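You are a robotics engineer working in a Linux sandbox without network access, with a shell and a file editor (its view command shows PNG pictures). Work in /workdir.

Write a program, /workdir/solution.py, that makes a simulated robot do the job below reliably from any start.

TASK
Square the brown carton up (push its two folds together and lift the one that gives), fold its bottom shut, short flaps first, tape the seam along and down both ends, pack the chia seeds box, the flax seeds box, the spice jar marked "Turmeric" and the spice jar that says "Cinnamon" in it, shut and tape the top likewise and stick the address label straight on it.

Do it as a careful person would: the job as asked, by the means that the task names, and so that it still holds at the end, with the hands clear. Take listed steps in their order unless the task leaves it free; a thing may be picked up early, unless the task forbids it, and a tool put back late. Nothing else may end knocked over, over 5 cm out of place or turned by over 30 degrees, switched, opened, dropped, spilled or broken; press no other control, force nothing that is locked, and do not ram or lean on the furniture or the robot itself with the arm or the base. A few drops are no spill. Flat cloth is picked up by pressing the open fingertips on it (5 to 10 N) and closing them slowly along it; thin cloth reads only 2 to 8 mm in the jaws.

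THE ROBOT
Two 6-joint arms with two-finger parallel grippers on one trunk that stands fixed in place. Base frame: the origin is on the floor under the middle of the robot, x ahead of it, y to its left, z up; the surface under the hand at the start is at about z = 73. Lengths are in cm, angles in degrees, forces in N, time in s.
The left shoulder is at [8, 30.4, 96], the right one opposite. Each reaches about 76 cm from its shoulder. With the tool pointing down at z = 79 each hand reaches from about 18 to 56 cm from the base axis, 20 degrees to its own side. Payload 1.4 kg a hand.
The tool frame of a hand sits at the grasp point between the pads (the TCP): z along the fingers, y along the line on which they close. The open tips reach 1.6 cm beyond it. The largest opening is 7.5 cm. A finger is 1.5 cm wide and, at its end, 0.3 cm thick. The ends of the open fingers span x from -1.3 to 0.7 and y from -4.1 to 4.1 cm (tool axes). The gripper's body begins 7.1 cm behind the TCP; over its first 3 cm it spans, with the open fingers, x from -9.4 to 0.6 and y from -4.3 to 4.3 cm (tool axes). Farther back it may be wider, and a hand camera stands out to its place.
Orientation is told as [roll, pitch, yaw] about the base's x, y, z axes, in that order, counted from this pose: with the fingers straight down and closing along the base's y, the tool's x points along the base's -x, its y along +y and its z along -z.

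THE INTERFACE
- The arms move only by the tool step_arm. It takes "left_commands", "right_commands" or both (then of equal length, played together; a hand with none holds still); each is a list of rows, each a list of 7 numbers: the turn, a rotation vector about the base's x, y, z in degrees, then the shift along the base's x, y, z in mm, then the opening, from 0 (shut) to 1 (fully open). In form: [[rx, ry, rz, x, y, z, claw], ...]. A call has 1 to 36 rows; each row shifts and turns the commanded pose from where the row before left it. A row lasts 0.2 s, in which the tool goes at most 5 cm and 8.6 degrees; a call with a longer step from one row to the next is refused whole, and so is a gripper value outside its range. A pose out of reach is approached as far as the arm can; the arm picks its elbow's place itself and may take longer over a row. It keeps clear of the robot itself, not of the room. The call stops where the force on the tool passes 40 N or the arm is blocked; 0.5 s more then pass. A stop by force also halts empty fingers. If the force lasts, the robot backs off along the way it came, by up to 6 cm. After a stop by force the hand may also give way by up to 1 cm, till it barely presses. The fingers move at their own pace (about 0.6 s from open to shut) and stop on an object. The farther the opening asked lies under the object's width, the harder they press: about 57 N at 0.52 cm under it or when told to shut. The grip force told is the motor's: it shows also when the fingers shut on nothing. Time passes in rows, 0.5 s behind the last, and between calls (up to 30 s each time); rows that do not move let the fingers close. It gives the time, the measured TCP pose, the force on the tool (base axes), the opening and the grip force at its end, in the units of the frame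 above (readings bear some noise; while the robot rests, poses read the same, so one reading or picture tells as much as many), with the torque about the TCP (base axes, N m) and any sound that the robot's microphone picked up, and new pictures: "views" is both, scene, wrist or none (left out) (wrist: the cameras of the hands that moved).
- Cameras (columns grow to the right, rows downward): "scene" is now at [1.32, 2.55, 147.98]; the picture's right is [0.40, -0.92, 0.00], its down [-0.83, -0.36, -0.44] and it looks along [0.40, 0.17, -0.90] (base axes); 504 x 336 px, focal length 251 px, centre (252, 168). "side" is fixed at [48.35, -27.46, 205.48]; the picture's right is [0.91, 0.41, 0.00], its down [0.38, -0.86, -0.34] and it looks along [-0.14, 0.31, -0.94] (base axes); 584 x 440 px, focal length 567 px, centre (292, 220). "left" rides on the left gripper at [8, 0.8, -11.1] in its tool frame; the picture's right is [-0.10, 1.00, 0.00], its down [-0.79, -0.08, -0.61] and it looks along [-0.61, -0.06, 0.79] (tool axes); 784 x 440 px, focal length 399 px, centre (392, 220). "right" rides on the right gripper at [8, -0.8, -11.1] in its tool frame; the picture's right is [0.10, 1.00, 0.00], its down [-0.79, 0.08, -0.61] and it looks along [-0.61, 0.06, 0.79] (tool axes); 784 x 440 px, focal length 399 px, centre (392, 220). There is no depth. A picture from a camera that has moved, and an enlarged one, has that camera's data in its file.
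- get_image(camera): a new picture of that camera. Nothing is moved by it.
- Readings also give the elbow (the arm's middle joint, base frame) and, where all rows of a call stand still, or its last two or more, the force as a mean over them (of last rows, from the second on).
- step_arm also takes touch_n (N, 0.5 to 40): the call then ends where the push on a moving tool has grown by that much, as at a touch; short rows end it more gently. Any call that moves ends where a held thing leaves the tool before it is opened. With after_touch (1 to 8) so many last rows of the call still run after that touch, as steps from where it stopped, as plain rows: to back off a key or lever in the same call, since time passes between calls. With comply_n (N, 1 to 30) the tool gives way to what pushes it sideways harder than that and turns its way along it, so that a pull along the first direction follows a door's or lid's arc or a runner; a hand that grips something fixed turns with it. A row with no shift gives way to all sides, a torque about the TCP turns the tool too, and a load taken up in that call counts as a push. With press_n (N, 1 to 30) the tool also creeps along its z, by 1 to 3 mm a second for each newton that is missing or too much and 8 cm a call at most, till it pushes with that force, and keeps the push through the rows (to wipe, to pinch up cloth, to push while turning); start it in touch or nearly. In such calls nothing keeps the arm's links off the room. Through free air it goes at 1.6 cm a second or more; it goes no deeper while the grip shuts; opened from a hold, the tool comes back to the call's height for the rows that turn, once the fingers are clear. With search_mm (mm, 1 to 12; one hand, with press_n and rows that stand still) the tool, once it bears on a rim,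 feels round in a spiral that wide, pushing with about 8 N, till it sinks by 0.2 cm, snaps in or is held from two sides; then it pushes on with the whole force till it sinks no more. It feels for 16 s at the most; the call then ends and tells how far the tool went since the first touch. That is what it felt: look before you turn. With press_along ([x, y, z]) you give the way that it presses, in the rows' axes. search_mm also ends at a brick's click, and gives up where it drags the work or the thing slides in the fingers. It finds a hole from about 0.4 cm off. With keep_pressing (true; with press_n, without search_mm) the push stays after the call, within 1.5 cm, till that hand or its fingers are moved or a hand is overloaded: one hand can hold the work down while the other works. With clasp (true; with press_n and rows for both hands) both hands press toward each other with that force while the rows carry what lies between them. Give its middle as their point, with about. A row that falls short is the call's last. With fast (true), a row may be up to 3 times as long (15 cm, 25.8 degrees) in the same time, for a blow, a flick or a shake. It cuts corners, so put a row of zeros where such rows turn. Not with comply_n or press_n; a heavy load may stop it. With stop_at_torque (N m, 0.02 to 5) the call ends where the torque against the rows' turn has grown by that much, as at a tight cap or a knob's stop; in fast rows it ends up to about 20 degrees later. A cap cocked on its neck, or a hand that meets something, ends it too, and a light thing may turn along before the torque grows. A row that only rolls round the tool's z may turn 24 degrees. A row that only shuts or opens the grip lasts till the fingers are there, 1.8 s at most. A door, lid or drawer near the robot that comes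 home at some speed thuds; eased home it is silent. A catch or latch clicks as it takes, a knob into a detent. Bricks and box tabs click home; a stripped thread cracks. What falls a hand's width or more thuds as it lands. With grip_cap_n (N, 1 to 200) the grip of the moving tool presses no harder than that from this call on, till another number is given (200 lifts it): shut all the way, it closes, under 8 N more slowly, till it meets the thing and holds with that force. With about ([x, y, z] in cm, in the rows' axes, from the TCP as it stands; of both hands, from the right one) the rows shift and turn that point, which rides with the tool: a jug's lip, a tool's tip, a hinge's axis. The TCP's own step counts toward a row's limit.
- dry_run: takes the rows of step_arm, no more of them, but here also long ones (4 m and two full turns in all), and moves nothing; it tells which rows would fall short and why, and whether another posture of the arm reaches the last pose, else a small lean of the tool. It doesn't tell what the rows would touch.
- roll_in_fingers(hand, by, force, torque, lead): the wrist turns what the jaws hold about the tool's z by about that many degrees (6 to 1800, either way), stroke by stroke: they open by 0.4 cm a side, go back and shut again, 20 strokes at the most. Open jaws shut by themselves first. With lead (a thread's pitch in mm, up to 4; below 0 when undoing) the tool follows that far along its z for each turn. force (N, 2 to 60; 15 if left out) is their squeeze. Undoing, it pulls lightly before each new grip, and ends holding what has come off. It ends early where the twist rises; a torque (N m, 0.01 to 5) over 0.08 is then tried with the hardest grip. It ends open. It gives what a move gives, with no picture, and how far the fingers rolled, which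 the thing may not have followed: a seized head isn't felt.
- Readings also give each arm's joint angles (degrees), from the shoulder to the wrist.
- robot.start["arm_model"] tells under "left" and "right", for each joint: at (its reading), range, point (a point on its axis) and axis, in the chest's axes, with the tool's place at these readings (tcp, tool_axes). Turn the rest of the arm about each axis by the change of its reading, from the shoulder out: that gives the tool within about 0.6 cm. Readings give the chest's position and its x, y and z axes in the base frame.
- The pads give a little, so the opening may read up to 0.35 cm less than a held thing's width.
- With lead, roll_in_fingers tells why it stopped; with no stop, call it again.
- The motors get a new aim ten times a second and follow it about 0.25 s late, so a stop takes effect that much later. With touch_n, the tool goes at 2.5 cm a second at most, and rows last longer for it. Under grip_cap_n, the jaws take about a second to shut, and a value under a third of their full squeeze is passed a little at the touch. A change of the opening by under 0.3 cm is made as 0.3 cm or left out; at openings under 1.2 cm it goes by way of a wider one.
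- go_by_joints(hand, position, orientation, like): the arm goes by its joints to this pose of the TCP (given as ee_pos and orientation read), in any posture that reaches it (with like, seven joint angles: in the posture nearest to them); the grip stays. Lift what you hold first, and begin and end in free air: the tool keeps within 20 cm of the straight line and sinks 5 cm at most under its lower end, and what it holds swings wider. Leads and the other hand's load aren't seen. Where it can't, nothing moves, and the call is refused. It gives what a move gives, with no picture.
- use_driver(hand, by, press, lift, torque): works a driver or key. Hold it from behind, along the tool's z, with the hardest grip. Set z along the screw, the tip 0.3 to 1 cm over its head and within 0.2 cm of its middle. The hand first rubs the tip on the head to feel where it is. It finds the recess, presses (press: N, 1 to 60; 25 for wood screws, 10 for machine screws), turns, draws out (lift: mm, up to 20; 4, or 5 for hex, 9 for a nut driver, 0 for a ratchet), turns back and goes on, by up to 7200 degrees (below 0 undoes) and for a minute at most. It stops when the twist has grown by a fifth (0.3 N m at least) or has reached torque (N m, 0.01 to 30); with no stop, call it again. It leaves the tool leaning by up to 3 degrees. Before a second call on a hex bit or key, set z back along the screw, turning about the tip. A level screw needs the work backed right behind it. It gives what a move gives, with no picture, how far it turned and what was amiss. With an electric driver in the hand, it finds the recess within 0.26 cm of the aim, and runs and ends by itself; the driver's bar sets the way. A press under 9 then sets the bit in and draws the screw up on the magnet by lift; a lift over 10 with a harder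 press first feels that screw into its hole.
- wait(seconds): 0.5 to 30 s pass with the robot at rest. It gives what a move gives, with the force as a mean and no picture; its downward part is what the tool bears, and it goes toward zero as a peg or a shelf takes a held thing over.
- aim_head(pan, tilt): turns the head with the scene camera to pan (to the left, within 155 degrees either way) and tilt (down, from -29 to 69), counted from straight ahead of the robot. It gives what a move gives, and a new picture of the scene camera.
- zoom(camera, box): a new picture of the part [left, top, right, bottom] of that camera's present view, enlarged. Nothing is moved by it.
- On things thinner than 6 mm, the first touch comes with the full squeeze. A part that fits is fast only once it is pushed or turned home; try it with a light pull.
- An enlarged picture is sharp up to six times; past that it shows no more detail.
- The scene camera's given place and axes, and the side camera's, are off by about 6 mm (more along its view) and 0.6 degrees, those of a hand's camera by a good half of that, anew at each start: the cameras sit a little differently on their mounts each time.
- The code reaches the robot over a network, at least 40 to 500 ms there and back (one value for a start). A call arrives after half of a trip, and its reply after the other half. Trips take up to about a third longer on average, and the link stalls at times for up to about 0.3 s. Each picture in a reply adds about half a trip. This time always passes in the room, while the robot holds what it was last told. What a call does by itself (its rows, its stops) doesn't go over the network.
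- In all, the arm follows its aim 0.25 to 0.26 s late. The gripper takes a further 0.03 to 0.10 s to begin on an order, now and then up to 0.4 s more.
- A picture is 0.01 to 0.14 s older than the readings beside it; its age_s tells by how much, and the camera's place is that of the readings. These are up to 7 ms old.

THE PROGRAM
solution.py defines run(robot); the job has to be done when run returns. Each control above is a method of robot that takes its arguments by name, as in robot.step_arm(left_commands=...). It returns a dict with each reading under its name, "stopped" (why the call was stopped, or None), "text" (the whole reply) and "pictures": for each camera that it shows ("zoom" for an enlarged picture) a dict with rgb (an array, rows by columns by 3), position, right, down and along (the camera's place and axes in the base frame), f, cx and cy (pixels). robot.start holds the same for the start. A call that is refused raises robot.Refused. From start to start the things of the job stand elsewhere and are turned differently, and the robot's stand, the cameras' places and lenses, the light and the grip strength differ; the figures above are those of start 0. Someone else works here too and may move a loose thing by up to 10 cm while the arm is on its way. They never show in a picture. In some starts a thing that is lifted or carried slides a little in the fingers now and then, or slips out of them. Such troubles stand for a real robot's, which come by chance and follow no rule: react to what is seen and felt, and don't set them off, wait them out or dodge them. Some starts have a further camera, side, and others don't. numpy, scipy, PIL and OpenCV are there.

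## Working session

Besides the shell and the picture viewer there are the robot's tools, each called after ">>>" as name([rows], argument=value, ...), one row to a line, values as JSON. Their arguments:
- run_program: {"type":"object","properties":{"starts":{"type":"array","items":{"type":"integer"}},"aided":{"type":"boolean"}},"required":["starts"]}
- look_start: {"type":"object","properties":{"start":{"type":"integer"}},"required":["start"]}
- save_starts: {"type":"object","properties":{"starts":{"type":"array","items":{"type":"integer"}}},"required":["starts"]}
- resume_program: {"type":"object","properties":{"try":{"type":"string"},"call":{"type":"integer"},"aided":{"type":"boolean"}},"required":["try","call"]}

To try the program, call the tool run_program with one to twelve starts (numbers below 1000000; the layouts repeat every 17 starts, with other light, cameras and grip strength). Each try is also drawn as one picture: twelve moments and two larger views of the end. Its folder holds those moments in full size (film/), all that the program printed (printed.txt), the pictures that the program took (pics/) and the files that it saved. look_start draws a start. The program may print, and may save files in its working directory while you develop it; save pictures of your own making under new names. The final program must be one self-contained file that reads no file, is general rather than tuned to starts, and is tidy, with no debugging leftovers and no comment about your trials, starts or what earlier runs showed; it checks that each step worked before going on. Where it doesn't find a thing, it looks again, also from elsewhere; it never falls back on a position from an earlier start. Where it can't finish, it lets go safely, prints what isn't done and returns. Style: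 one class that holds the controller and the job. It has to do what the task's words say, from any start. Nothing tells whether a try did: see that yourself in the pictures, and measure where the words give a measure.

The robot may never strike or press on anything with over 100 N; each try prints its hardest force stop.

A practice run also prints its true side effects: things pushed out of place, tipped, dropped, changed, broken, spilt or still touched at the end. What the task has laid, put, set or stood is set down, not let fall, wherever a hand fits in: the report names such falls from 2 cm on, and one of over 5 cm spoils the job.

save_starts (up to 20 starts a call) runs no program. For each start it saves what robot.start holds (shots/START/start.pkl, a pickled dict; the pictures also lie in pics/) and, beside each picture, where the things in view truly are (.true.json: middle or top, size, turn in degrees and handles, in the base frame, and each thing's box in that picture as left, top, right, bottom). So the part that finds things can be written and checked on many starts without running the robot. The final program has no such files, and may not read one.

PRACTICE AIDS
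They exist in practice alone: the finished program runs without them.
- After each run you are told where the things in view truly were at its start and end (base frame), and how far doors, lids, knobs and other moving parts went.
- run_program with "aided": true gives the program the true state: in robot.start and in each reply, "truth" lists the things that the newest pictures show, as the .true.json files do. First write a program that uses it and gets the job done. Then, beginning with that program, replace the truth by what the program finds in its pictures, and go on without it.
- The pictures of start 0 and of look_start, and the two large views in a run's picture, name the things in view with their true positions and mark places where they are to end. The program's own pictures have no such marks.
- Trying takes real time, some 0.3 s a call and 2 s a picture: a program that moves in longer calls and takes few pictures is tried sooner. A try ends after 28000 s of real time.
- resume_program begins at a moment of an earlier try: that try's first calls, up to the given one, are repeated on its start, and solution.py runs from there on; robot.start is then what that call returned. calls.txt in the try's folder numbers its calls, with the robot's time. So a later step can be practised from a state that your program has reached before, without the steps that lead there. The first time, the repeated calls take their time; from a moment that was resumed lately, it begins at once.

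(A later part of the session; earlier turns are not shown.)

View /workdir/view/a.png

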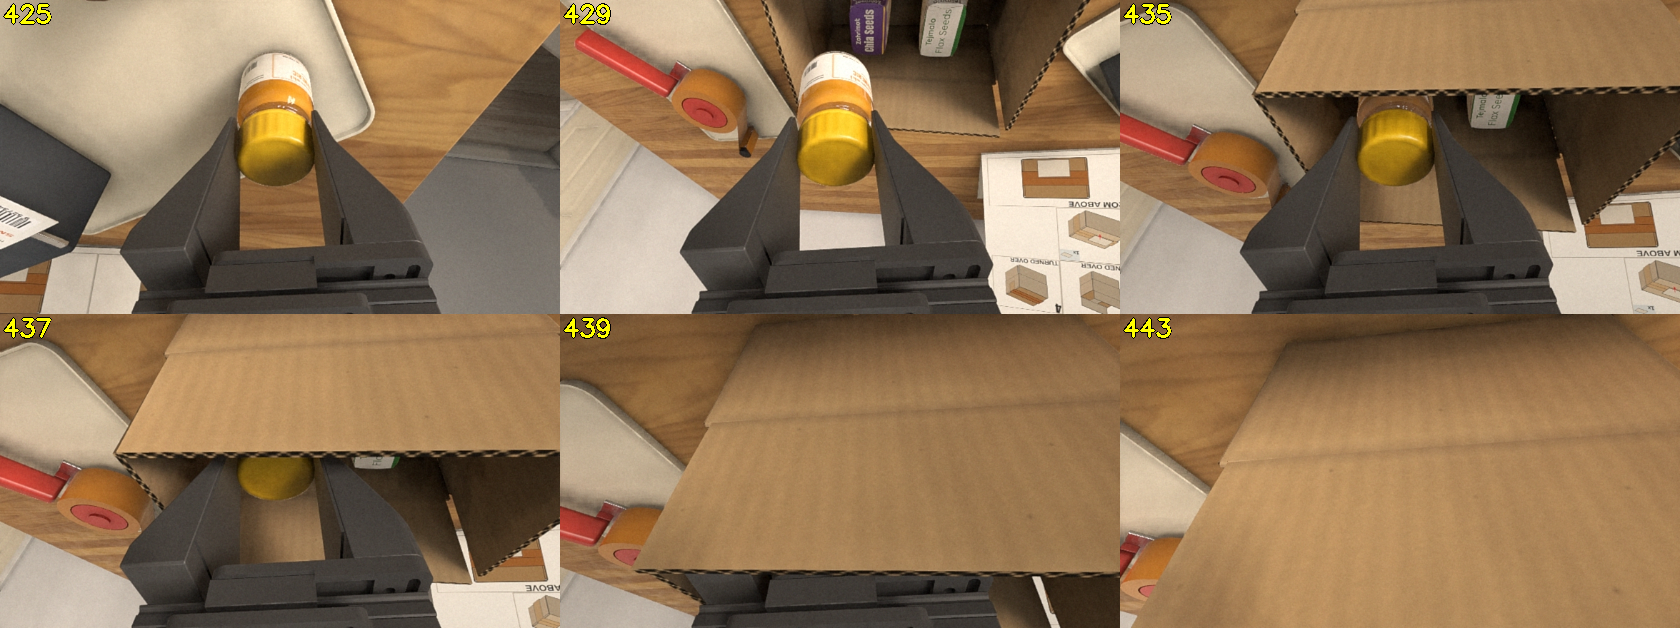

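```bash
cd /workdir && ls && wc -l src/*.py && diff -r src src_136; cat src/c_control.py
```

```text
S.py
__pycache__
build
dev
exp
from
last
lg
lib.py
mk
pics
py
runs
shots
solution.py
src
src_127
src_130
src_131
src_136
start0
tools
tum
view
   273 src/a_geometry.py
   262 src/b_models.py
   260 src/b_vision.py
   314 src/c_control.py
    95 src/d_capture.py
    95 src/e_calibrate.py
   268 src/f_survey.py
   235 src/g_open.py
   171 src/h_carry.py
   131 src/i_fold.py
    95 src/j_gun.py
   158 src/j_tape.py
   186 src/k_pack.py
   127 src/l_label.py
   120 src/m_job.py
     4 src/z_run.py
  2794 total
diff -r src/a_geometry.py src_136/a_geometry.py
28d27
< HAND_EYE, HAND_GAZE = (8, 0, -11), np.array([-.447, 0, .894])  # a hand's camera and the middle of its view past the fingers
diff -r src/d_capture.py src_136/d_capture.py
35,48d34
<     def glance(self, hand, target, direction):
<         """A picture that a hand takes of a point, from as near to a direction as it can get."""
<         angles = self.random.uniform(LOWER + 16, UPPER - 16, (300000, 6)) + self.errors[hand][:6]
<         frames = self.pose_at(hand, angles)
<         sight = target - apply(frames, HAND_EYE)
<         in_view = (unit(sight) * (frames[:, :3, :3] @ HAND_GAZE)).sum(1) > cos(15)
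<         usable = in_view & (abs(np.linalg.norm(sight, axis=1) - 25) < 8) & (angles[:, 2] > 35)
<         rating = np.minimum(self.clearance(hand, angles[usable], self.obstacles(), FULL_OPENING) - 3, .3)
<         index = self.best('take a closer look', rating, -3 * unit(sight[usable]) @ -direction)
<         self.travel(hand, frames[usable][index], FULL_OPENING, hold=2)
<         picture = self.hand_picture(hand)
<         self.park(hand)
<         return picture
< 
55c41
<         eye, gaze = apply(frames, HAND_EYE), frames[:, :3, :3] @ HAND_GAZE
---
>         eye, gaze = apply(frames, (8, 0, -11)), frames[:, :3, :3] @ unit((-.45, 0, .9))
class CartonPacker:
    """Controls the two arms and does the job."""

    def __init__(self, robot):
        self.robot = robot
        self.reading = robot.start
        self.random = np.random.default_rng(0)
        self.heard = ''
        self.whim = 0  # how far choices may stray from the best, so that a second try differs from the first
        # What the calibration finds: the joints' offsets and give under load, and how bases and cameras sit.
        self.errors = {hand: np.zeros(10) for hand in SIDE}
        self.base_error = {hand: np.eye(4) for hand in SIDE}
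        self.mount_error = {hand: np.eye(4) for hand in SIDE}
        self.head_error = np.eye(4)
        self.head = None
        # What each arm was last told: as the controller knows it, and as pose and wrench in the room.
        self.told = {hand: self.read_pose(hand) for hand in SIDE}
        self.aim = {hand: (self.hand_pose(hand), np.zeros(6)) for hand in SIDE}
        self.opening = {hand: self.reading[hand + '_gripper_width'] for hand in SIDE}
        self.load = {hand: None for hand in SIDE}
        # Obstacles by name, each a list of boxes.
        self.solids = {
            'table': [box(np.eye(4), (10, -120, 50), (150, 120, TABLE))],
            'robot': [box(np.eye(4), (-30, -43, 80), (17.3, 43, 89.5)), box(np.eye(4), (-14, -5, 88), (0, 5, 145)),
                      box(np.eye(4), (-14, -11, 139), (7, 11, 160))],
            'room': [box(np.eye(4), (-30, 68, 50), (150, 120, 200)), box(np.eye(4), (80, -120, 50), (150, 120, 200))],
            'unknown': [box(np.eye(4), (10, -120, 50), (150, 120, 83)), box(np.eye(4), (62, -12, 50), (99, 60, 105))]}
        self.carton = None
        self.things = {}
        self.sizes = {name: sizes[0] for name, (_, _, sizes) in THINGS.items()}
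        self.dropped = {}  # for goods that have slipped from a hand, the sizes in which they may now be seen
        self.wood = None
        self.table_edge = None
        self.gun_home = self.gun_rest = None
        self.label_plan = None
        self.packed = {}

    # ------------------------------------------------------------ readings and kinematics

    def call(self, name, **arguments):
        reply = getattr(self.robot, name)(**arguments)
        if 'left_ee_pos' in reply:
            self.reading = reply
        self.heard += ''.join(line for line in reply['text'].splitlines() if line.startswith('heard'))
        return reply

    def read_pose(self, hand):
        rotation = Rotation.from_euler('xyz', self.reading[hand + '_orientation'], degrees=True).as_matrix()
        return pose(rotation @ DOWN, self.reading[hand + '_ee_pos'])

    @staticmethod
    def joint_error(hand, angles, errors):
        return errors[:6] + np.r_[0, errors[6:10], 0] * own_weight(hand, angles)

    def hand_angles(self, hand):
        angles = inverse(hand, self.read_pose(hand))[0]
        return angles + self.joint_error(hand, angles, self.errors[hand])

    def pose_at(self, hand, angles):
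        return self.base_error[hand] @ forward(hand, angles)[0]

    def hand_pose(self, hand):
        """Where the hand truly is."""
        return self.pose_at(hand, self.hand_angles(hand))

    def fingertip(self, hand):
        return apply(self.hand_pose(hand), TIP * Z)

    def width(self, hand):
        return self.reading[hand + '_gripper_width']

    def solve(self, hand, frames):
        """True joint angles for poses, and their margin to the limits and to full stretch in degrees."""
        angles, slack = inverse(hand, np.linalg.inv(self.base_error[hand]) @ frames)
        read = angles - self.errors[hand][:6]
        margin = np.minimum(read - LOWER - (0, 0, 0, 0, 6, 0), UPPER - (0, 0, 0, 0, 6, 0) - read).min(-1)
        return angles, np.minimum(margin, 8 * slack)

    def aimed_angles(self, hand):
        return self.solve(hand, self.aim[hand][0])[0]

    # ------------------------------------------------------------ keeping clear

    def balls(self, hand, angles=None, opening=None):
        angles = self.aimed_angles(hand) if angles is None else angles
        opening = self.opening[hand] if opening is None else opening
        load = self.load[hand]['balls'] if self.load[hand] else np.zeros((0, 4))
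        centres, radii = arm_balls(hand, angles, opening, load)
        return apply(self.base_error[hand], centres), radii

    def obstacles(self, without=()):
        solids = dict(self.solids)
        if self.carton and 'carton' not in without:
            solids.update({name: [panel] for name, panel in carton_panels(self.carton).items()})
            solids['packed'] = [slab(self.carton['frame'] @ place, self.sizes[name]) for name, place in self.packed.items()]
        return [solid for name, group in solids.items() if name not in without for solid in group]

    def clearance(self, hand, angles, obstacles, opening=None, tips=0, other=None):
        """The room around an arm in each posture; so many balls from each fingertip up do not count.

        other holds the other arm's balls, as it stands if left out; () leaves that arm out.
        """
        centres, radii = self.balls(hand, angles, opening)
        centres, radii = centres[..., 2 * tips:, :], radii[2 * tips:]
        room = np.full(centres.shape[:-2], 9.)
        flat = centres.reshape(-1, 3)
        low, high = flat.min(0) - 9, flat.max(0) + 9
        for solid in obstacles:
            extent = corners(solid).reshape(-1, 3)
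            if (extent.max(0) > low).all() and (extent.min(0) < high).all():
                room = np.minimum(room, (box_distance(centres[..., :-2, :], solid) - radii[:-2]).min(-1))
        other = self.along(OTHER[hand], self.aim[OTHER[hand]][0]) if other is None else other
        own = (centres[..., -4:, :], radii[-4:] - .5)
        pairs = [(centres[..., :-13, :], radii[:-13], *own)] + ([(centres, widened(radii), *other)] if other else [])
        for mine, my_radii, theirs, their_radii in pairs:
            square = ((mine**2).sum(-1)[..., :, None] + (theirs**2).sum(-1)[..., None, :]
                      - 2 * mine @ np.swapaxes(theirs, -1, -2))
            gaps = np.sqrt(np.maximum(square, 0)) - my_radii[:, None] - their_radii
            room = np.minimum(room, gaps.min((-1, -2)) - .5)
        return room

    def rate(self, hand, candidates, obstacles, **options):
        """How comfortably the arm passes each row of poses: below 0 it cannot, 1 is ample."""
        angles, margin = self.solve(hand, candidates)
        jump = abs(np.diff(angles, axis=1)).max((1, 2), initial=0)
        rating = np.minimum(np.minimum((margin.min(1) - 1) / 8, (100 - jump) / 20), 1.)
        hopeful = np.flatnonzero(rating > -.5)
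        for part in np.array_split(hopeful, len(hopeful) * candidates.shape[1] // 1500 + 1):
            if len(part):
                room = self.clearance(hand, angles[part], obstacles, **options).min(1)
                rating[part] = np.minimum(rating[part], room / 1.2)
        return rating

    def permitted(self, ways):
        """Whether the controller, which has its own measure of the robot's bulk, would let hands follow ways."""
        rows, lead_in, length = {}, 8, max(map(len, ways.values()))
        for hand, way in ways.items():
            frames = self.commands(hand, [with_wrench(waypoint) for waypoint in (*way, *[way[-1]] * (length - len(way)))])
            approach = forward(hand, np.linspace(*inverse(hand, np.array([self.told[hand], frames[0]]))[0], lead_in))[0]
            rows[hand + '_commands'] = [[*row, .5] for row in steps_between(np.concatenate([approach, frames])).tolist()]
        short = re.findall(r'fall short: row ([\d, ]+)', self.call('dry_run', **rows)['text'])
        return all(int(numbers.split()[-1]) < lead_in for numbers in short)

    def best(self, what, rating, cost=0, ways_of=None):
        """The index of the best of the rated ways to do something; ways_of gives the hands' ways for a dry run."""
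        merit, rating = rating - cost + self.whim * self.random.uniform(size=len(rating)), rating.copy()
        for _ in range(40):
            if rating.max() <= -.15:
                break
            index = int(np.argmax(np.where(rating > min(.2, rating.max() - .05), merit, -np.inf)))
            if ways_of is None or self.permitted(ways_of(index)):
                return index
            rating[index] = -1
        raise Trouble('found no way to ' + what)

    def best_plan(self, what, plans):
        return plans[self.best(what, *np.array([(plan['rating'], plan['cost']) for plan in plans]).T)]

    def choose(self, what, hand, candidates, obstacles, cost=0, ways_of=None, **options):
        return candidates[self.best(what, self.rate(hand, candidates, obstacles, **options), cost, ways_of)]

    def along(self, hand, frames, opening=None):
        """An arm's balls at each of some poses."""
        centres, radii = self.balls(hand, self.solve(hand, frames)[0], opening)
        return centres, widened(radii)

    def plan(self, hand, start, goal, obstacles):
        """Joint angles at the corners of a free way (two trees of postures grown towards each other)."""
        weights = np.array([.7, .7, .6, .4, .35, .25])
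        ends = np.array([start, goal])
        end_room = self.clearance(hand, ends, obstacles) - .25

        def free(a, b):
            steps = int(np.linalg.norm((b - a) * weights) / 1.2) + 2
            way = a + (b - a) * np.linspace(0, 1, steps)[:, None]
            from_ends = np.linalg.norm((way[:, None] - ends) * weights, axis=-1)
            needed = np.minimum((end_room + .12 * np.maximum(from_ends - 2, 0)).min(1), 2.5)
            same_posture = abs(self.solve(hand, self.pose_at(hand, way))[0] - way).max() < 2
            return same_posture and (self.clearance(hand, way, obstacles) >= needed).all()

        way = [start, goal] if free(start, goal) else None
        trees = [[[start]], [[goal]]]
        low, high = LOWER + self.errors[hand][:6] + 8, UPPER + self.errors[hand][:6] - 8
        for attempt in range(1500):
            if way:
                break
            grown, met = trees[attempt % 2], trees[1 - attempt % 2]
            spread = self.random.uniform(8, 50)
            wish = start + (goal - start) * self.random.uniform() + self.random.normal(0, spread, 6) + (0, -10, 0, 0, 0, 0)
            wish = np.clip(wish, low + (0, 0, 15, 0, 8, 0), high - (0, 0, 0, 0, 8, 0))
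            branch = min(grown, key=lambda b: np.linalg.norm((b[-1] - wish) * weights))
            wish = branch[-1] + (wish - branch[-1]) * min(1, 35 / np.linalg.norm((wish - branch[-1]) * weights))
            if free(branch[-1], wish):
                grown.append(branch + [wish])
                for twig in sorted(met, key=lambda b: np.linalg.norm((b[-1] - wish) * weights))[:2]:
                    if free(wish, twig[-1]):
                        way = (grown[-1] + twig[::-1])[::-1 if attempt % 2 else 1]
                        break
        if not way:
            raise Trouble(f'found no free way for the {hand} arm')
        for _ in range(12 if len(way) > 2 else 0):
            a, b = np.sort(self.random.uniform(-.5, len(way) - .5, 2)).clip(0, len(way) - 1)
            first, last = (way[int(t)] + (way[math.ceil(t)] - way[int(t)]) * (t % 1) for t in (a, b))
            if math.ceil(b) - int(a) > 1 and free(first, last):
                way = way[:math.ceil(a)] + [first, last] + way[int(b) + 1:]
        return way

    # ------------------------------------------------------------ moving

    def follow(self, ways, step=2., hold=1, openings=None, **options):
        """Leads hands through waypoints, each a pose or (pose, wrench that the hand exerts about its TCP).

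        The joints are soft, so a wrench is made by aiming each joint as far beyond its place as it will give.
        """
        traces = {hand: [self.aim[hand]] for hand in ways}
        for waypoints in zip(*ways.values()):
            legs, count = {}, 1
            for hand, waypoint in zip(ways, waypoints):
                first, pushed = traces[hand][-1]
                last, push = with_wrench(waypoint)
                turned, moved = between(first, last), last[:3, 3] - first[:3, 3]
                legs[hand] = first, pushed, turned, moved, push - pushed
                effort = np.linalg.norm((push - pushed) * (1, 1, 1, .05, .05, .05))
                count = max(count, math.ceil(np.linalg.norm(moved) / step + effort / 2.5 - 1e-6),
                            math.ceil(np.linalg.norm(turned) / min(7, 3 + 2 * step) + effort / 5 - 1e-6))
            for hand, (first, pushed, turned, moved, more) in legs.items():
                traces[hand] += [(pose(spin(turned * t) @ first[:3, :3], first[:3, 3] + moved * t), pushed + more * t)
                                 for t in np.arange(1, count + 1) / count]
        self.opening.update(openings or {})
        targets = {hand: self.commands(hand, trace[1:] + trace[-1:] * hold) for hand, trace in traces.items()}
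        reply = self.send(targets, options)
        self.aim.update({hand: trace[-1] for hand, trace in traces.items()})
        return reply

    def commands(self, hand, trace):
        """The poses to tell the controller so that the hand takes the poses and exerts the wrenches."""
        frames, wrenches = np.array([t[0] for t in trace]), np.array([t[1] for t in trace])
        angles, margin = self.solve(hand, frames)
        if margin.min() < -10:
            raise Trouble(f'the {hand} arm cannot reach that far')
        if self.load[hand]:
            lift = self.load[hand]['weight'] * Z
            wrenches[:, :3] += lift
            wrenches[:, 3:] += np.cross(frames[:, :3, :3] @ self.load[hand]['centre'], lift)
        angles = angles + joint_torques(hand, angles, wrenches) / STIFFNESS \
            - self.joint_error(hand, angles, self.errors[hand])
        return forward(hand, np.clip(angles, LOWER + (.5, .5, 16, .5, 2, .5), UPPER - (.5, .5, .5, .5, 2, .5)))[0]

    def send(self, targets, options):
        """Turns the poses into rows and plays them."""
        moves = {hand: steps_between(np.array([self.told[hand], *frames])) for hand, frames in targets.items()}
        splits = np.max([np.maximum(np.linalg.norm(move[:, :3], axis=1) / 8.4, np.linalg.norm(move[:, 3:], axis=1) / 49)
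                         for move in moves.values()], 0).astype(int) + 1
        rows = {hand: [[*row, min(1., self.opening[hand] / FULL_OPENING)]
                       for row in np.repeat(move / splits[:, None], splits, 0).round(5).tolist()]
                for hand, move in moves.items()}
        total = int(splits.sum())
        for part in np.array_split(np.arange(total), math.ceil(total / 36)):
            reply = self.call('step_arm', **{hand + '_commands': rows[hand][part[0]:part[-1] + 1] for hand in rows},
                              **options)
            if reply['stopped'] or 'out of reach' in reply['text']:
                for hand in rows:
                    self.stay(hand)
                raise Trouble('an arm was stopped: ' + str(reply['stopped'] or 'out of reach'))
        self.told.update({hand: frames[-1] for hand, frames in targets.items()})
        return reply

    def stay(self, hand):
        """Tells a stopped arm to stay where it is, so that its aim is known again."""
        self.told[hand], self.aim[hand] = self.read_pose(hand), (self.hand_pose(hand), np.zeros(6))
        with contextlib.suppress(self.robot.Refused):
            self.call('go_by_joints', hand=hand, position=self.reading[hand + '_ee_pos'],
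                      orientation=self.reading[hand + '_orientation'], like=self.reading[hand + '_joint angles'])

    def move(self, hand, *waypoints, opening=None, **options):
        return self.follow({hand: waypoints}, openings=None if opening is None else {hand: opening}, **options)

    def grip(self, hand, opening, hold=3, **options):
        return self.move(hand, self.aim[hand], opening=opening, hold=hold, **options)

    def steer(self, hand, frames, step=1.):
        """Leads a hand through poses, the first in free air, and makes up at each for its lag. Returns that correction."""
        correction = np.eye(4)
        for frame, limit in zip(frames, itertools.chain([3], itertools.repeat(1.4))):
            self.move(hand, frame @ correction, step=step, hold=2)
            lag = np.linalg.inv(self.hand_pose(hand)) @ frame
            self.note('steer', frame[:3, :3] @ lag[:3, 3], between(self.hand_pose(hand), frame))
            if np.linalg.norm(apply(lag, TIP * Z) - TIP * Z) > limit:
                raise Trouble(f'something is in the way of the {hand} hand')
            correction = correction @ lag
        return correction

    def travel(self, hand, goal, opening=None, without=(), **options):
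        """Takes a hand to a pose round all that is in its way."""
        if opening is not None and abs(opening - self.opening[hand]) > .05:
            self.grip(hand, opening, hold=1)
        angles = self.solve(hand, goal)[0]
        way = self.plan(hand, self.aimed_angles(hand), angles, self.obstacles(without))
        frames = []
        for a, b in zip(way, way[1:]):
            fine = self.pose_at(hand, a + (b - a) * np.linspace(0, 1, 12)[:, None])
            count = max(np.linalg.norm(np.diff(fine[:, :3, 3], axis=0), axis=1).sum() / 3.4,
                        np.linalg.norm(between(fine[:-1], fine[1:]), axis=1).sum() / 6, abs(b - a).max() / 7)
            if count > .01:
                speeds = np.r_[.5, np.ones(math.ceil(count) - 1), .5]
                frames += list(self.pose_at(hand, a + (b - a) * (np.cumsum(speeds) / speeds.sum())[:, None]))
        return self.move(hand, *frames, goal, step=4.5, **options)

    def park(self, *hands):
        for hand in hands or SIDE:
            goal = standing(20, 55 * SIDE[hand], 60 * SIDE[hand], 100) @ pose(DOWN)
            if not np.allclose(goal, self.aim[hand][0], atol=.01):
                self.travel(hand, goal, hold=0)
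```

```bash
cd /workdir && cat src/j_tape.py && cat src/d_capture.py && cat dev/all3.py && cat /tmp/v2.py
```

```text
    # ------------------------------------------------------------ taping

    def roller_way(self, path):
        """Waypoints for the gun. A row has the roller's place along the seam and over it, the tilt and the push."""
        along, over, tilt, push_along, push_up = np.array(path, float).T
        top, held = carton_top(self.carton), self.load['right']['frame']
        frames = (top @ shift(np.outer(along, X) + np.outer(over, Z)) @ turn(Y, tilt) @ pose(np.column_stack([-Z, X, -Y]))
                  @ shift(-ROLLER) @ np.linalg.inv(held))
        pushes = np.outer(push_along, top[:3, 0]) + np.outer(push_up, Z)
        return [pushing(frame, push, apply(held, ROLLER)) for frame, push in zip(frames, pushes)]

    def roller_place(self):
        """Where the roller is along the seam, across it and over it."""
        return apply(np.linalg.inv(carton_top(self.carton)) @ self.hand_pose('right') @ self.load['right']['frame'], ROLLER)

    def gun_sweep(self, way):
        """The balls that the right arm and the gun pass through on a way."""
        centres, radii = self.along('right', np.array([frame for frame, _ in way]))
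        return centres.reshape(-1, 3), np.tile(radii, len(way))

    def hold_long_flaps(self, other):
        """Presses both long flaps shut with the left fingers near the seam's left end. Returns their pose."""
        angles, openings = np.array([45, 60, 75, 90]), [7.5, 7.5, 6.8, 4.9, 3.8, 3.4]
        heights = np.r_[9, 6, 4.6 * cos(angles) + .1]
        lean, side = grid([35, 45, 55], [1, -1])
        grips = tool(np.outer(sin(lean), X) - np.outer(cos(lean), Z), -np.outer(side, X), np.zeros(3))
        aside = 3.2 * (sin(self.carton['upper'][NEAR]) - sin(self.carton['upper'][FAR]))
        tips = np.column_stack([np.full(6, -5), aside * np.array([1, 1, 1, .5, 0, 0]), heights])
        way = self.choose('hold the long flaps', 'left', carton_top(self.carton) @ shift(tips) @ grips[:, None],
                          self.obstacles(['carton']), abs(lean - 45) / 20, opening=np.array(openings), other=other)
        self.travel('left', way[0], FULL_OPENING, hold=0)
        self.move('left', way[1], step=1.2)
        for frame, angle, opening in zip(way[2:], angles, openings[2:]):
            self.move('left', pushing(frame, -16 * sin(angle) * Z), opening=opening)
        picture = self.look(corners(slab(carton_top(self.carton), (LENGTH, WIDTH, FLAP))))
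        if any(flute_angle(picture, self.carton, wall, .055) is not None for wall in (NEAR, FAR)):
            raise Trouble('the long flaps did not shut')
        self.carton, = self.with_flaps([90], NEAR, FAR)
        return way[-1]

    def hold_edge(self, gun_way):
        """Moves the left fingertips from the seam to the far edge of the carton's top, and presses there. Returns their pose."""
        place, lean, heading, roll = grid([-6, -2, 2, 6], [30, 45, 58], [-90, -65, -40, -15, 10], [0, 45, -45, 90, -90, 180])
        ahead = np.column_stack([cos(heading), sin(heading), 0 * heading])
        grips = tool(ahead * sin(lean)[:, None] - np.outer(cos(lean), Z), -ahead, np.outer(place, X) + (WIDTH / 2 - .9) * Y)
        ways = carton_top(self.carton) @ shift([(0, 0, 3.5), (0, 0, .3)]) @ (grips @ turn(Z, roll))[:, None]
        cost = abs(lean - 30) / 40 + abs(place) / 15 + abs(sin(roll)) / 5
        above, down = self.choose('steady the carton', 'left', ways, self.obstacles(), cost,
                                  lambda k: {'left': [pushing(ways[k, 1], -16 * Z)] * len(gun_way) + [ways[k, 0]], 'right': gun_way},
                                  opening=0, tips=4, other=self.gun_sweep(gun_way))
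        seam = self.aim['left'][0]
        self.move('left', seam, shift(3.5 * Z) @ seam)
        self.travel('left', above, 0, hold=0)
        self.move('left', down, pushing(down, -16 * Z), step=1)
        return down

    def roll_tape(self, path, backing=None, leeway=2.8, **options):
        """Leads the roller along a path, against the left hand's hold if given. Returns what was heard."""
        ways = {'right': self.roller_way(path)}
        if backing is not None:
            along = carton_top(self.carton)[:3, 0]
            ways['left'] = [pushing(backing, -16 * Z - .7 * row[3] * along) for row in path]
        self.heard = ''
        self.follow(ways, **{'step': .6, 'hold': 2, **options})
        self.note('roll', self.roller_place(), self.heard.replace('heard:', '')[:24])
        if np.linalg.norm(self.roller_place()[::2] - path[-1][:2]) > leeway:
            raise Trouble('the roller got stuck')
        return self.heard

    def tape_right_end(self, backing):
        """Rolls up the right end wall and over its edge. Returns where along the seam it has felt that wall."""
        end, on = ROLLER_END, ROLLER_RADIUS
        for low in -4.1, -3.3:
            self.roll_tape([(end + 2, low, 5, 0, 0)], step=1.5)
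            sounds = self.roll_tape([(end, low, 5, 0, 0), (end, low, 5, -5, 0)], backing, hold=3)
            wall = self.roller_place()[0] - .3
            sounds += self.roll_tape([(end, -.6, 5, -5, 0)], backing)
            wall = max(wall, self.roller_place()[0])
            clear = max(wall, end) + .7
            self.roll_tape([(wall, -.6, 5, 0, 0), (clear, -.6, 5, 0, 0)], backing, step=.8)
            if 'rip' in sounds and 'snap' not in sounds:
                break
        for inside in wall - 2.7, wall - 4:
            self.roll_tape([(clear, 2, 5, 0, 0), (inside, 2, 5, 0, 0), (inside, on - .7, 5, 0, 0)], step=.8)
            if self.roller_place()[0] < wall - 2:
                break
        self.roll_tape([(inside - 1, on, 5, 0, -6)])
        if self.roller_place()[2] < .1:
            raise Trouble('the roller slipped off the edge')
        return wall

    def tape_seam(self):
        """Runs tape up the right end wall, along the seam and down the left end wall, and cuts it there."""
        end, on, low = ROLLER_END, ROLLER_RADIUS, -4.5
        start = [(end + 2, -4, 5, 0, 0), (end, -4, 5, -5, 0), (end + .7, 2, 5, 0, 0), (end - 3, on, 5, 0, -6)]
        along = [(1, on, 0, 0, -6), (-4, on, -20, 0, -6), (-7, on, -45, 0, -6), (-8.3, on, -58, 0, -5)]
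        down = [(-end, -1.2, -58, 0, 0), (-end, -1.2, -58, 5, 0), (-end, low, -58, 5, 0)]
        cut = [(-end, low, tilt, 5, 0) for tilt in (-38, -31, -24, -17)]
        away = [(-end - 3, low + 1, -38, 0, 0), (-end - 3, 4, -38, 0, 0)]

        def over(beyond):
            return [(-8.5, 1.6, -58, 0, 0), (beyond, 1.6, -58, 0, 0), (beyond, -1.2, -58, 0, 0)]

        self.travel('right', self.roller_way([(end + 5.5, -3, 5, 0, 0)])[0][0], hold=3)
        self.measure_gun()
        backing = self.hold_long_flaps(self.gun_sweep(self.roller_way(start + along[:1])))
        beyond = min(self.tape_right_end(backing) - 2 * end - .4, -end - .6)
        self.roll_tape(along[:1])
        level = self.roller_place()[2]
        backing = self.hold_edge(self.roller_way(along + over(beyond - 1) + down + cut[:2] + away))
        self.roll_tape(along[1:], backing, leeway=5)
        if self.roller_place()[2] > level - 1.5:  # else it has rolled over the edge by itself
            for farther in 0, 1:
                self.roll_tape(over(beyond - farther)[farther:], backing)
                if self.roller_place()[2] < level - .9:
                    break
            sunk = np.array([0, np.clip(self.roller_place()[2] - level + 2.1, 0, 1.2), 0, 0, 0])
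            self.roll_tape(np.array([over(beyond - farther)[-1], *down[:2]]) - sunk, backing, hold=3)
        self.roll_tape(down[2:], backing)
        for row in cut:
            if 'snap' in self.roll_tape([row], backing):
                break
        self.roll_tape([(*row[:3], 0, 0), *away], backing, step=1.5, hold=0)
        self.move('left', backing, shift(4 * Z) @ backing, hold=0)
        self.park('left')

    def is_taped(self):
        """Whether the flaps lie shut and the seam and the end wall that the head sees show the colour of tape."""
        if self.carton['upper'][[NEAR, FAR]].min() < 78:
            return False
        top = carton_top(self.carton)
        self.clear_view(corners(slab(top, (LENGTH + 2, WIDTH, 0))))
        picture = self.look(corners(box(top, (-12, -8, -6), (12, 8, 0))), 4)

        def blueness(points):
            return tones(sample(picture['rgb'], project(picture, apply(top, points))[None])[0])[:, 1]

        def strip(across):
            return blueness(np.column_stack(grid(np.linspace(-8, 8, 17), across, [-.3])))

        def tail(across):
            return blueness(np.column_stack(grid([-LENGTH / 2 - BOARD], across, np.linspace(-1.2, -3.6, 5))))

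        self.note('tape', np.array([np.median(part(across)) for part in (strip, tail) for across in ([-.8, .8], [-5, 5])]))
        return all(np.mean(part([-.8, .8]) < np.median(part([-5, 5])) - .3) > .7 for part in (strip, tail))

    def tape_shut(self):
        """Tapes the seam, lays the gun down and looks whether the tape holds the flaps."""
        if not self.is_taped():
            self.shut_long_flaps()
            self.fetch_gun()
            self.tape_seam()
            self.lay_gun(self.gun_rest)
            self.check_carton(*self.with_flaps([42], NEAR, FAR), skew=0, flaps=(6, 0, 6, 0))
            if not self.is_taped():
                raise Trouble('the tape does not hold the seam')
        self.carton = dict(self.carton, upper=np.full(4, 90.), taped=True)
    def photo(self, points, scale=3):
        """An enlarged picture of the head camera that shows the points, put together from tiles of equal exposure."""
        size = np.array(self.head['rgb'].shape[1::-1])
        tile, overlap = size // scale, 3
        pixels = project(self.head, points)
        low, high = np.clip(pixels.min(0), 0, size), np.clip(pixels.max(0), 0, size)
        counts = np.maximum(np.ceil((high - low - overlap) / (tile - overlap)), 1).astype(int)
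        extent = np.minimum(counts * (tile - overlap) + overlap, size)
        origin = np.clip((low + high - extent) / 2, 0, size - extent).astype(int)
        image = np.full((*(extent[::-1] * scale), 3), np.nan, np.float32)
        for index in itertools.product(*map(range, counts)):
            corner = np.minimum(index * (tile - overlap), extent - tile)
            part = self.call('zoom', camera='scene', box=np.r_[origin + corner, origin + corner + tile].tolist())
            part = cv2.resize(part['pictures']['zoom']['rgb'], tuple(tile * scale)).astype(np.float32)
            (left, top), (right, bottom) = corner * scale, (corner + tile) * scale
            window = image[top:bottom, left:right]
            shared = (window.max(-1) < 245) & (part.max(-1) < 245)
            window[:] = part * window[shared].sum(0) / part[shared].sum(0) if shared.sum() > 50 else part
        image *= min(1.6, 235 / np.percentile(image, 99.5))
        picture = dict(self.head, rgb=image.clip(0, 255).astype(np.uint8), f=self.head['f'] * scale,
                       cx=(self.head['cx'] - origin[0]) * scale, cy=(self.head['cy'] - origin[1]) * scale)
        return seen_from(picture, camera_pose(picture) @ self.head_error)

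    def overview(self):
        return self.photo(corners(box(np.eye(4), (17, -78, TABLE), (72, 58, TABLE + 4))))

    def hand_picture(self, hand):
        """A picture from a hand's camera that knows where it was truly taken and what hides things in it."""
        picture = self.call('get_image', camera=hand)['pictures'][hand]
        frame = self.hand_pose(hand)
        centres, radii = hand_balls(self.width(hand))
        eye = frame @ self.mount_error[hand] @ np.linalg.inv(self.read_pose(hand)) @ camera_pose(picture)
        return dict(seen_from(picture, eye), balls=(apply(frame, centres[:30]), radii[:30] + .25))

    def glance(self, hand, target, direction):
        """A picture that a hand takes of a point, from as near to a direction as it can get."""
        angles = self.random.uniform(LOWER + 16, UPPER - 16, (300000, 6)) + self.errors[hand][:6]
        frames = self.pose_at(hand, angles)
        sight = target - apply(frames, HAND_EYE)
        in_view = (unit(sight) * (frames[:, :3, :3] @ HAND_GAZE)).sum(1) > cos(15)
        usable = in_view & (abs(np.linalg.norm(sight, axis=1) - 25) < 8) & (angles[:, 2] > 35)
        rating = np.minimum(self.clearance(hand, angles[usable], self.obstacles(), FULL_OPENING) - 3, .3)
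        index = self.best('take a closer look', rating, -3 * unit(sight[usable]) @ -direction)
        self.travel(hand, frames[usable][index], FULL_OPENING, hold=2)
        picture = self.hand_picture(hand)
        self.park(hand)
        return picture

    def tour(self, hand, target, count):
        """Takes a hand through many different postures in which its camera sees the table around a point, pausing in each."""
        n = 6000
        along = unit(self.random.uniform((-.1, -1.2, -1), (1.3, 1.2, -1), (n, 3)))
        tips = target + self.random.uniform((-20, -16, 14), (8, 16, 27), (n, 3))
        frames = tool(along, self.random.normal(size=(n, 3)) * (1, 1, 0), tips)
        eye, gaze = apply(frames, HAND_EYE), frames[:, :3, :3] @ HAND_GAZE
        spot = eye + gaze * ((TABLE - eye[:, 2]) / np.minimum(gaze[:, 2], -.1))[:, None]
        frames = frames[(gaze[:, 2] < -.68) & (np.linalg.norm(spot - target, axis=1) < 10) & (eye[:, 2] > 94)]
        angles, margin = self.solve(hand, frames)
        angles = angles[(margin > 8) & (angles[:, 1] > -35) & (angles[:, 2] < 145)]
        angles = angles[self.clearance(hand, angles, self.obstacles()) > 3.5]
        if not len(angles):
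            raise Trouble(f'found no place from which the {hand} hand can look')
        chosen = [0]
        while len(chosen) < count:
            apart = np.linalg.norm((angles[:, None] - angles[chosen]) * (1, 1, 1, 1, 1, .5), axis=-1)
            chosen.append(int(apart.min(1).argmax()))
        while chosen:
            nearest = min(chosen, key=lambda k: abs(angles[k] - self.aimed_angles(hand)).max())
            chosen.remove(nearest)
            self.travel(hand, self.pose_at(hand, angles[nearest]), FULL_OPENING, hold=2)
            yield
        self.park(hand)

    def hand_views(self, hand, target):
        return [dict(self.call('get_image', camera=hand)['pictures'][hand], hand=hand, read=self.read_pose(hand))
                for _ in self.tour(hand, target, 8)]

    def search(self, find, picture, target):
        """Finds a thing in the head's picture or, failing that, in pictures that a hand takes around a point."""
        try:
            return find(picture)
        except Trouble as error:
            trouble, wood = error, self.wood
        hand = 'left' if target[1] > -18 else 'right'
        for _ in () if self.load[hand] else self.tour(hand, target, 6):
            with contextlib.suppress(Trouble):
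                picture = self.hand_picture(hand)
                self.take_tone_of_wood(picture)
                find(picture)
                trouble = None
                break
        self.wood = wood
        self.park(hand)
        if trouble:
            raise trouble
class Dev3(Dev):
    walls = 0
    def tape_shut(s):
        super().tape_shut()
        top = carton_top(s.carton)
        p = s.glance('right', apply(top, (LENGTH / 2 + BOARD, 0, -3)), unit(top[:3, 0] + .6 * Z))
        keep(f'wall{s.walls}', dict(p, top=top)); s.walls += 1
def run(robot):
    import sys
    out = sys.stdout; sys.stdout = open('log.txt', 'w', buffering=1)
    b = Dev3(robot)
    try: b.do_job(); b.park(); keep('end', b.look(carton_top(b.carton)[None, :3, 3], 5))
    except Exception: traceback.print_exc(file=sys.stdout)
    sys.stdout = out; L = open('log.txt').read().splitlines()
    print(*[l[:90] for l in dict.fromkeys(l for l in L if 'TROUBLE' in l)][:4], L[-1][:90], sep='\n')
from S import *
import glob,sys
ims=[]
for f in sorted(glob.glob('/workdir/runs/137_start*/wall?.pkl')):
    s=f.split('start')[1].split('/')[0]+'-'+f[-5]
    p=fetch(f); top=p['top']
    v,u=np.meshgrid(np.linspace(2,-11,195),np.linspace(-8,8,240),indexing='ij')
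    P=apply(top,np.stack([0*u+LENGTH/2+BOARD,u,v],-1).reshape(-1,3)).reshape(195,240,3)
    im=sample(p['rgb'],project(p,P)).copy(); cv2.putText(im,s,(5,16),0,.55,(255,255,0),2)
    for d in (0,-3,-5): cv2.line(im,(0,int((2-d)*15)),(12,int((2-d)*15)),(0,255,255),1)
    ims.append(im)
while len(ims)%6: ims.append(0*ims[0])
cv2.imwrite('/workdir/view/a.png',np.vstack([np.hstack(ims[i:i+6]) for i in range(0,len(ims),6)])[...,::-1])
```

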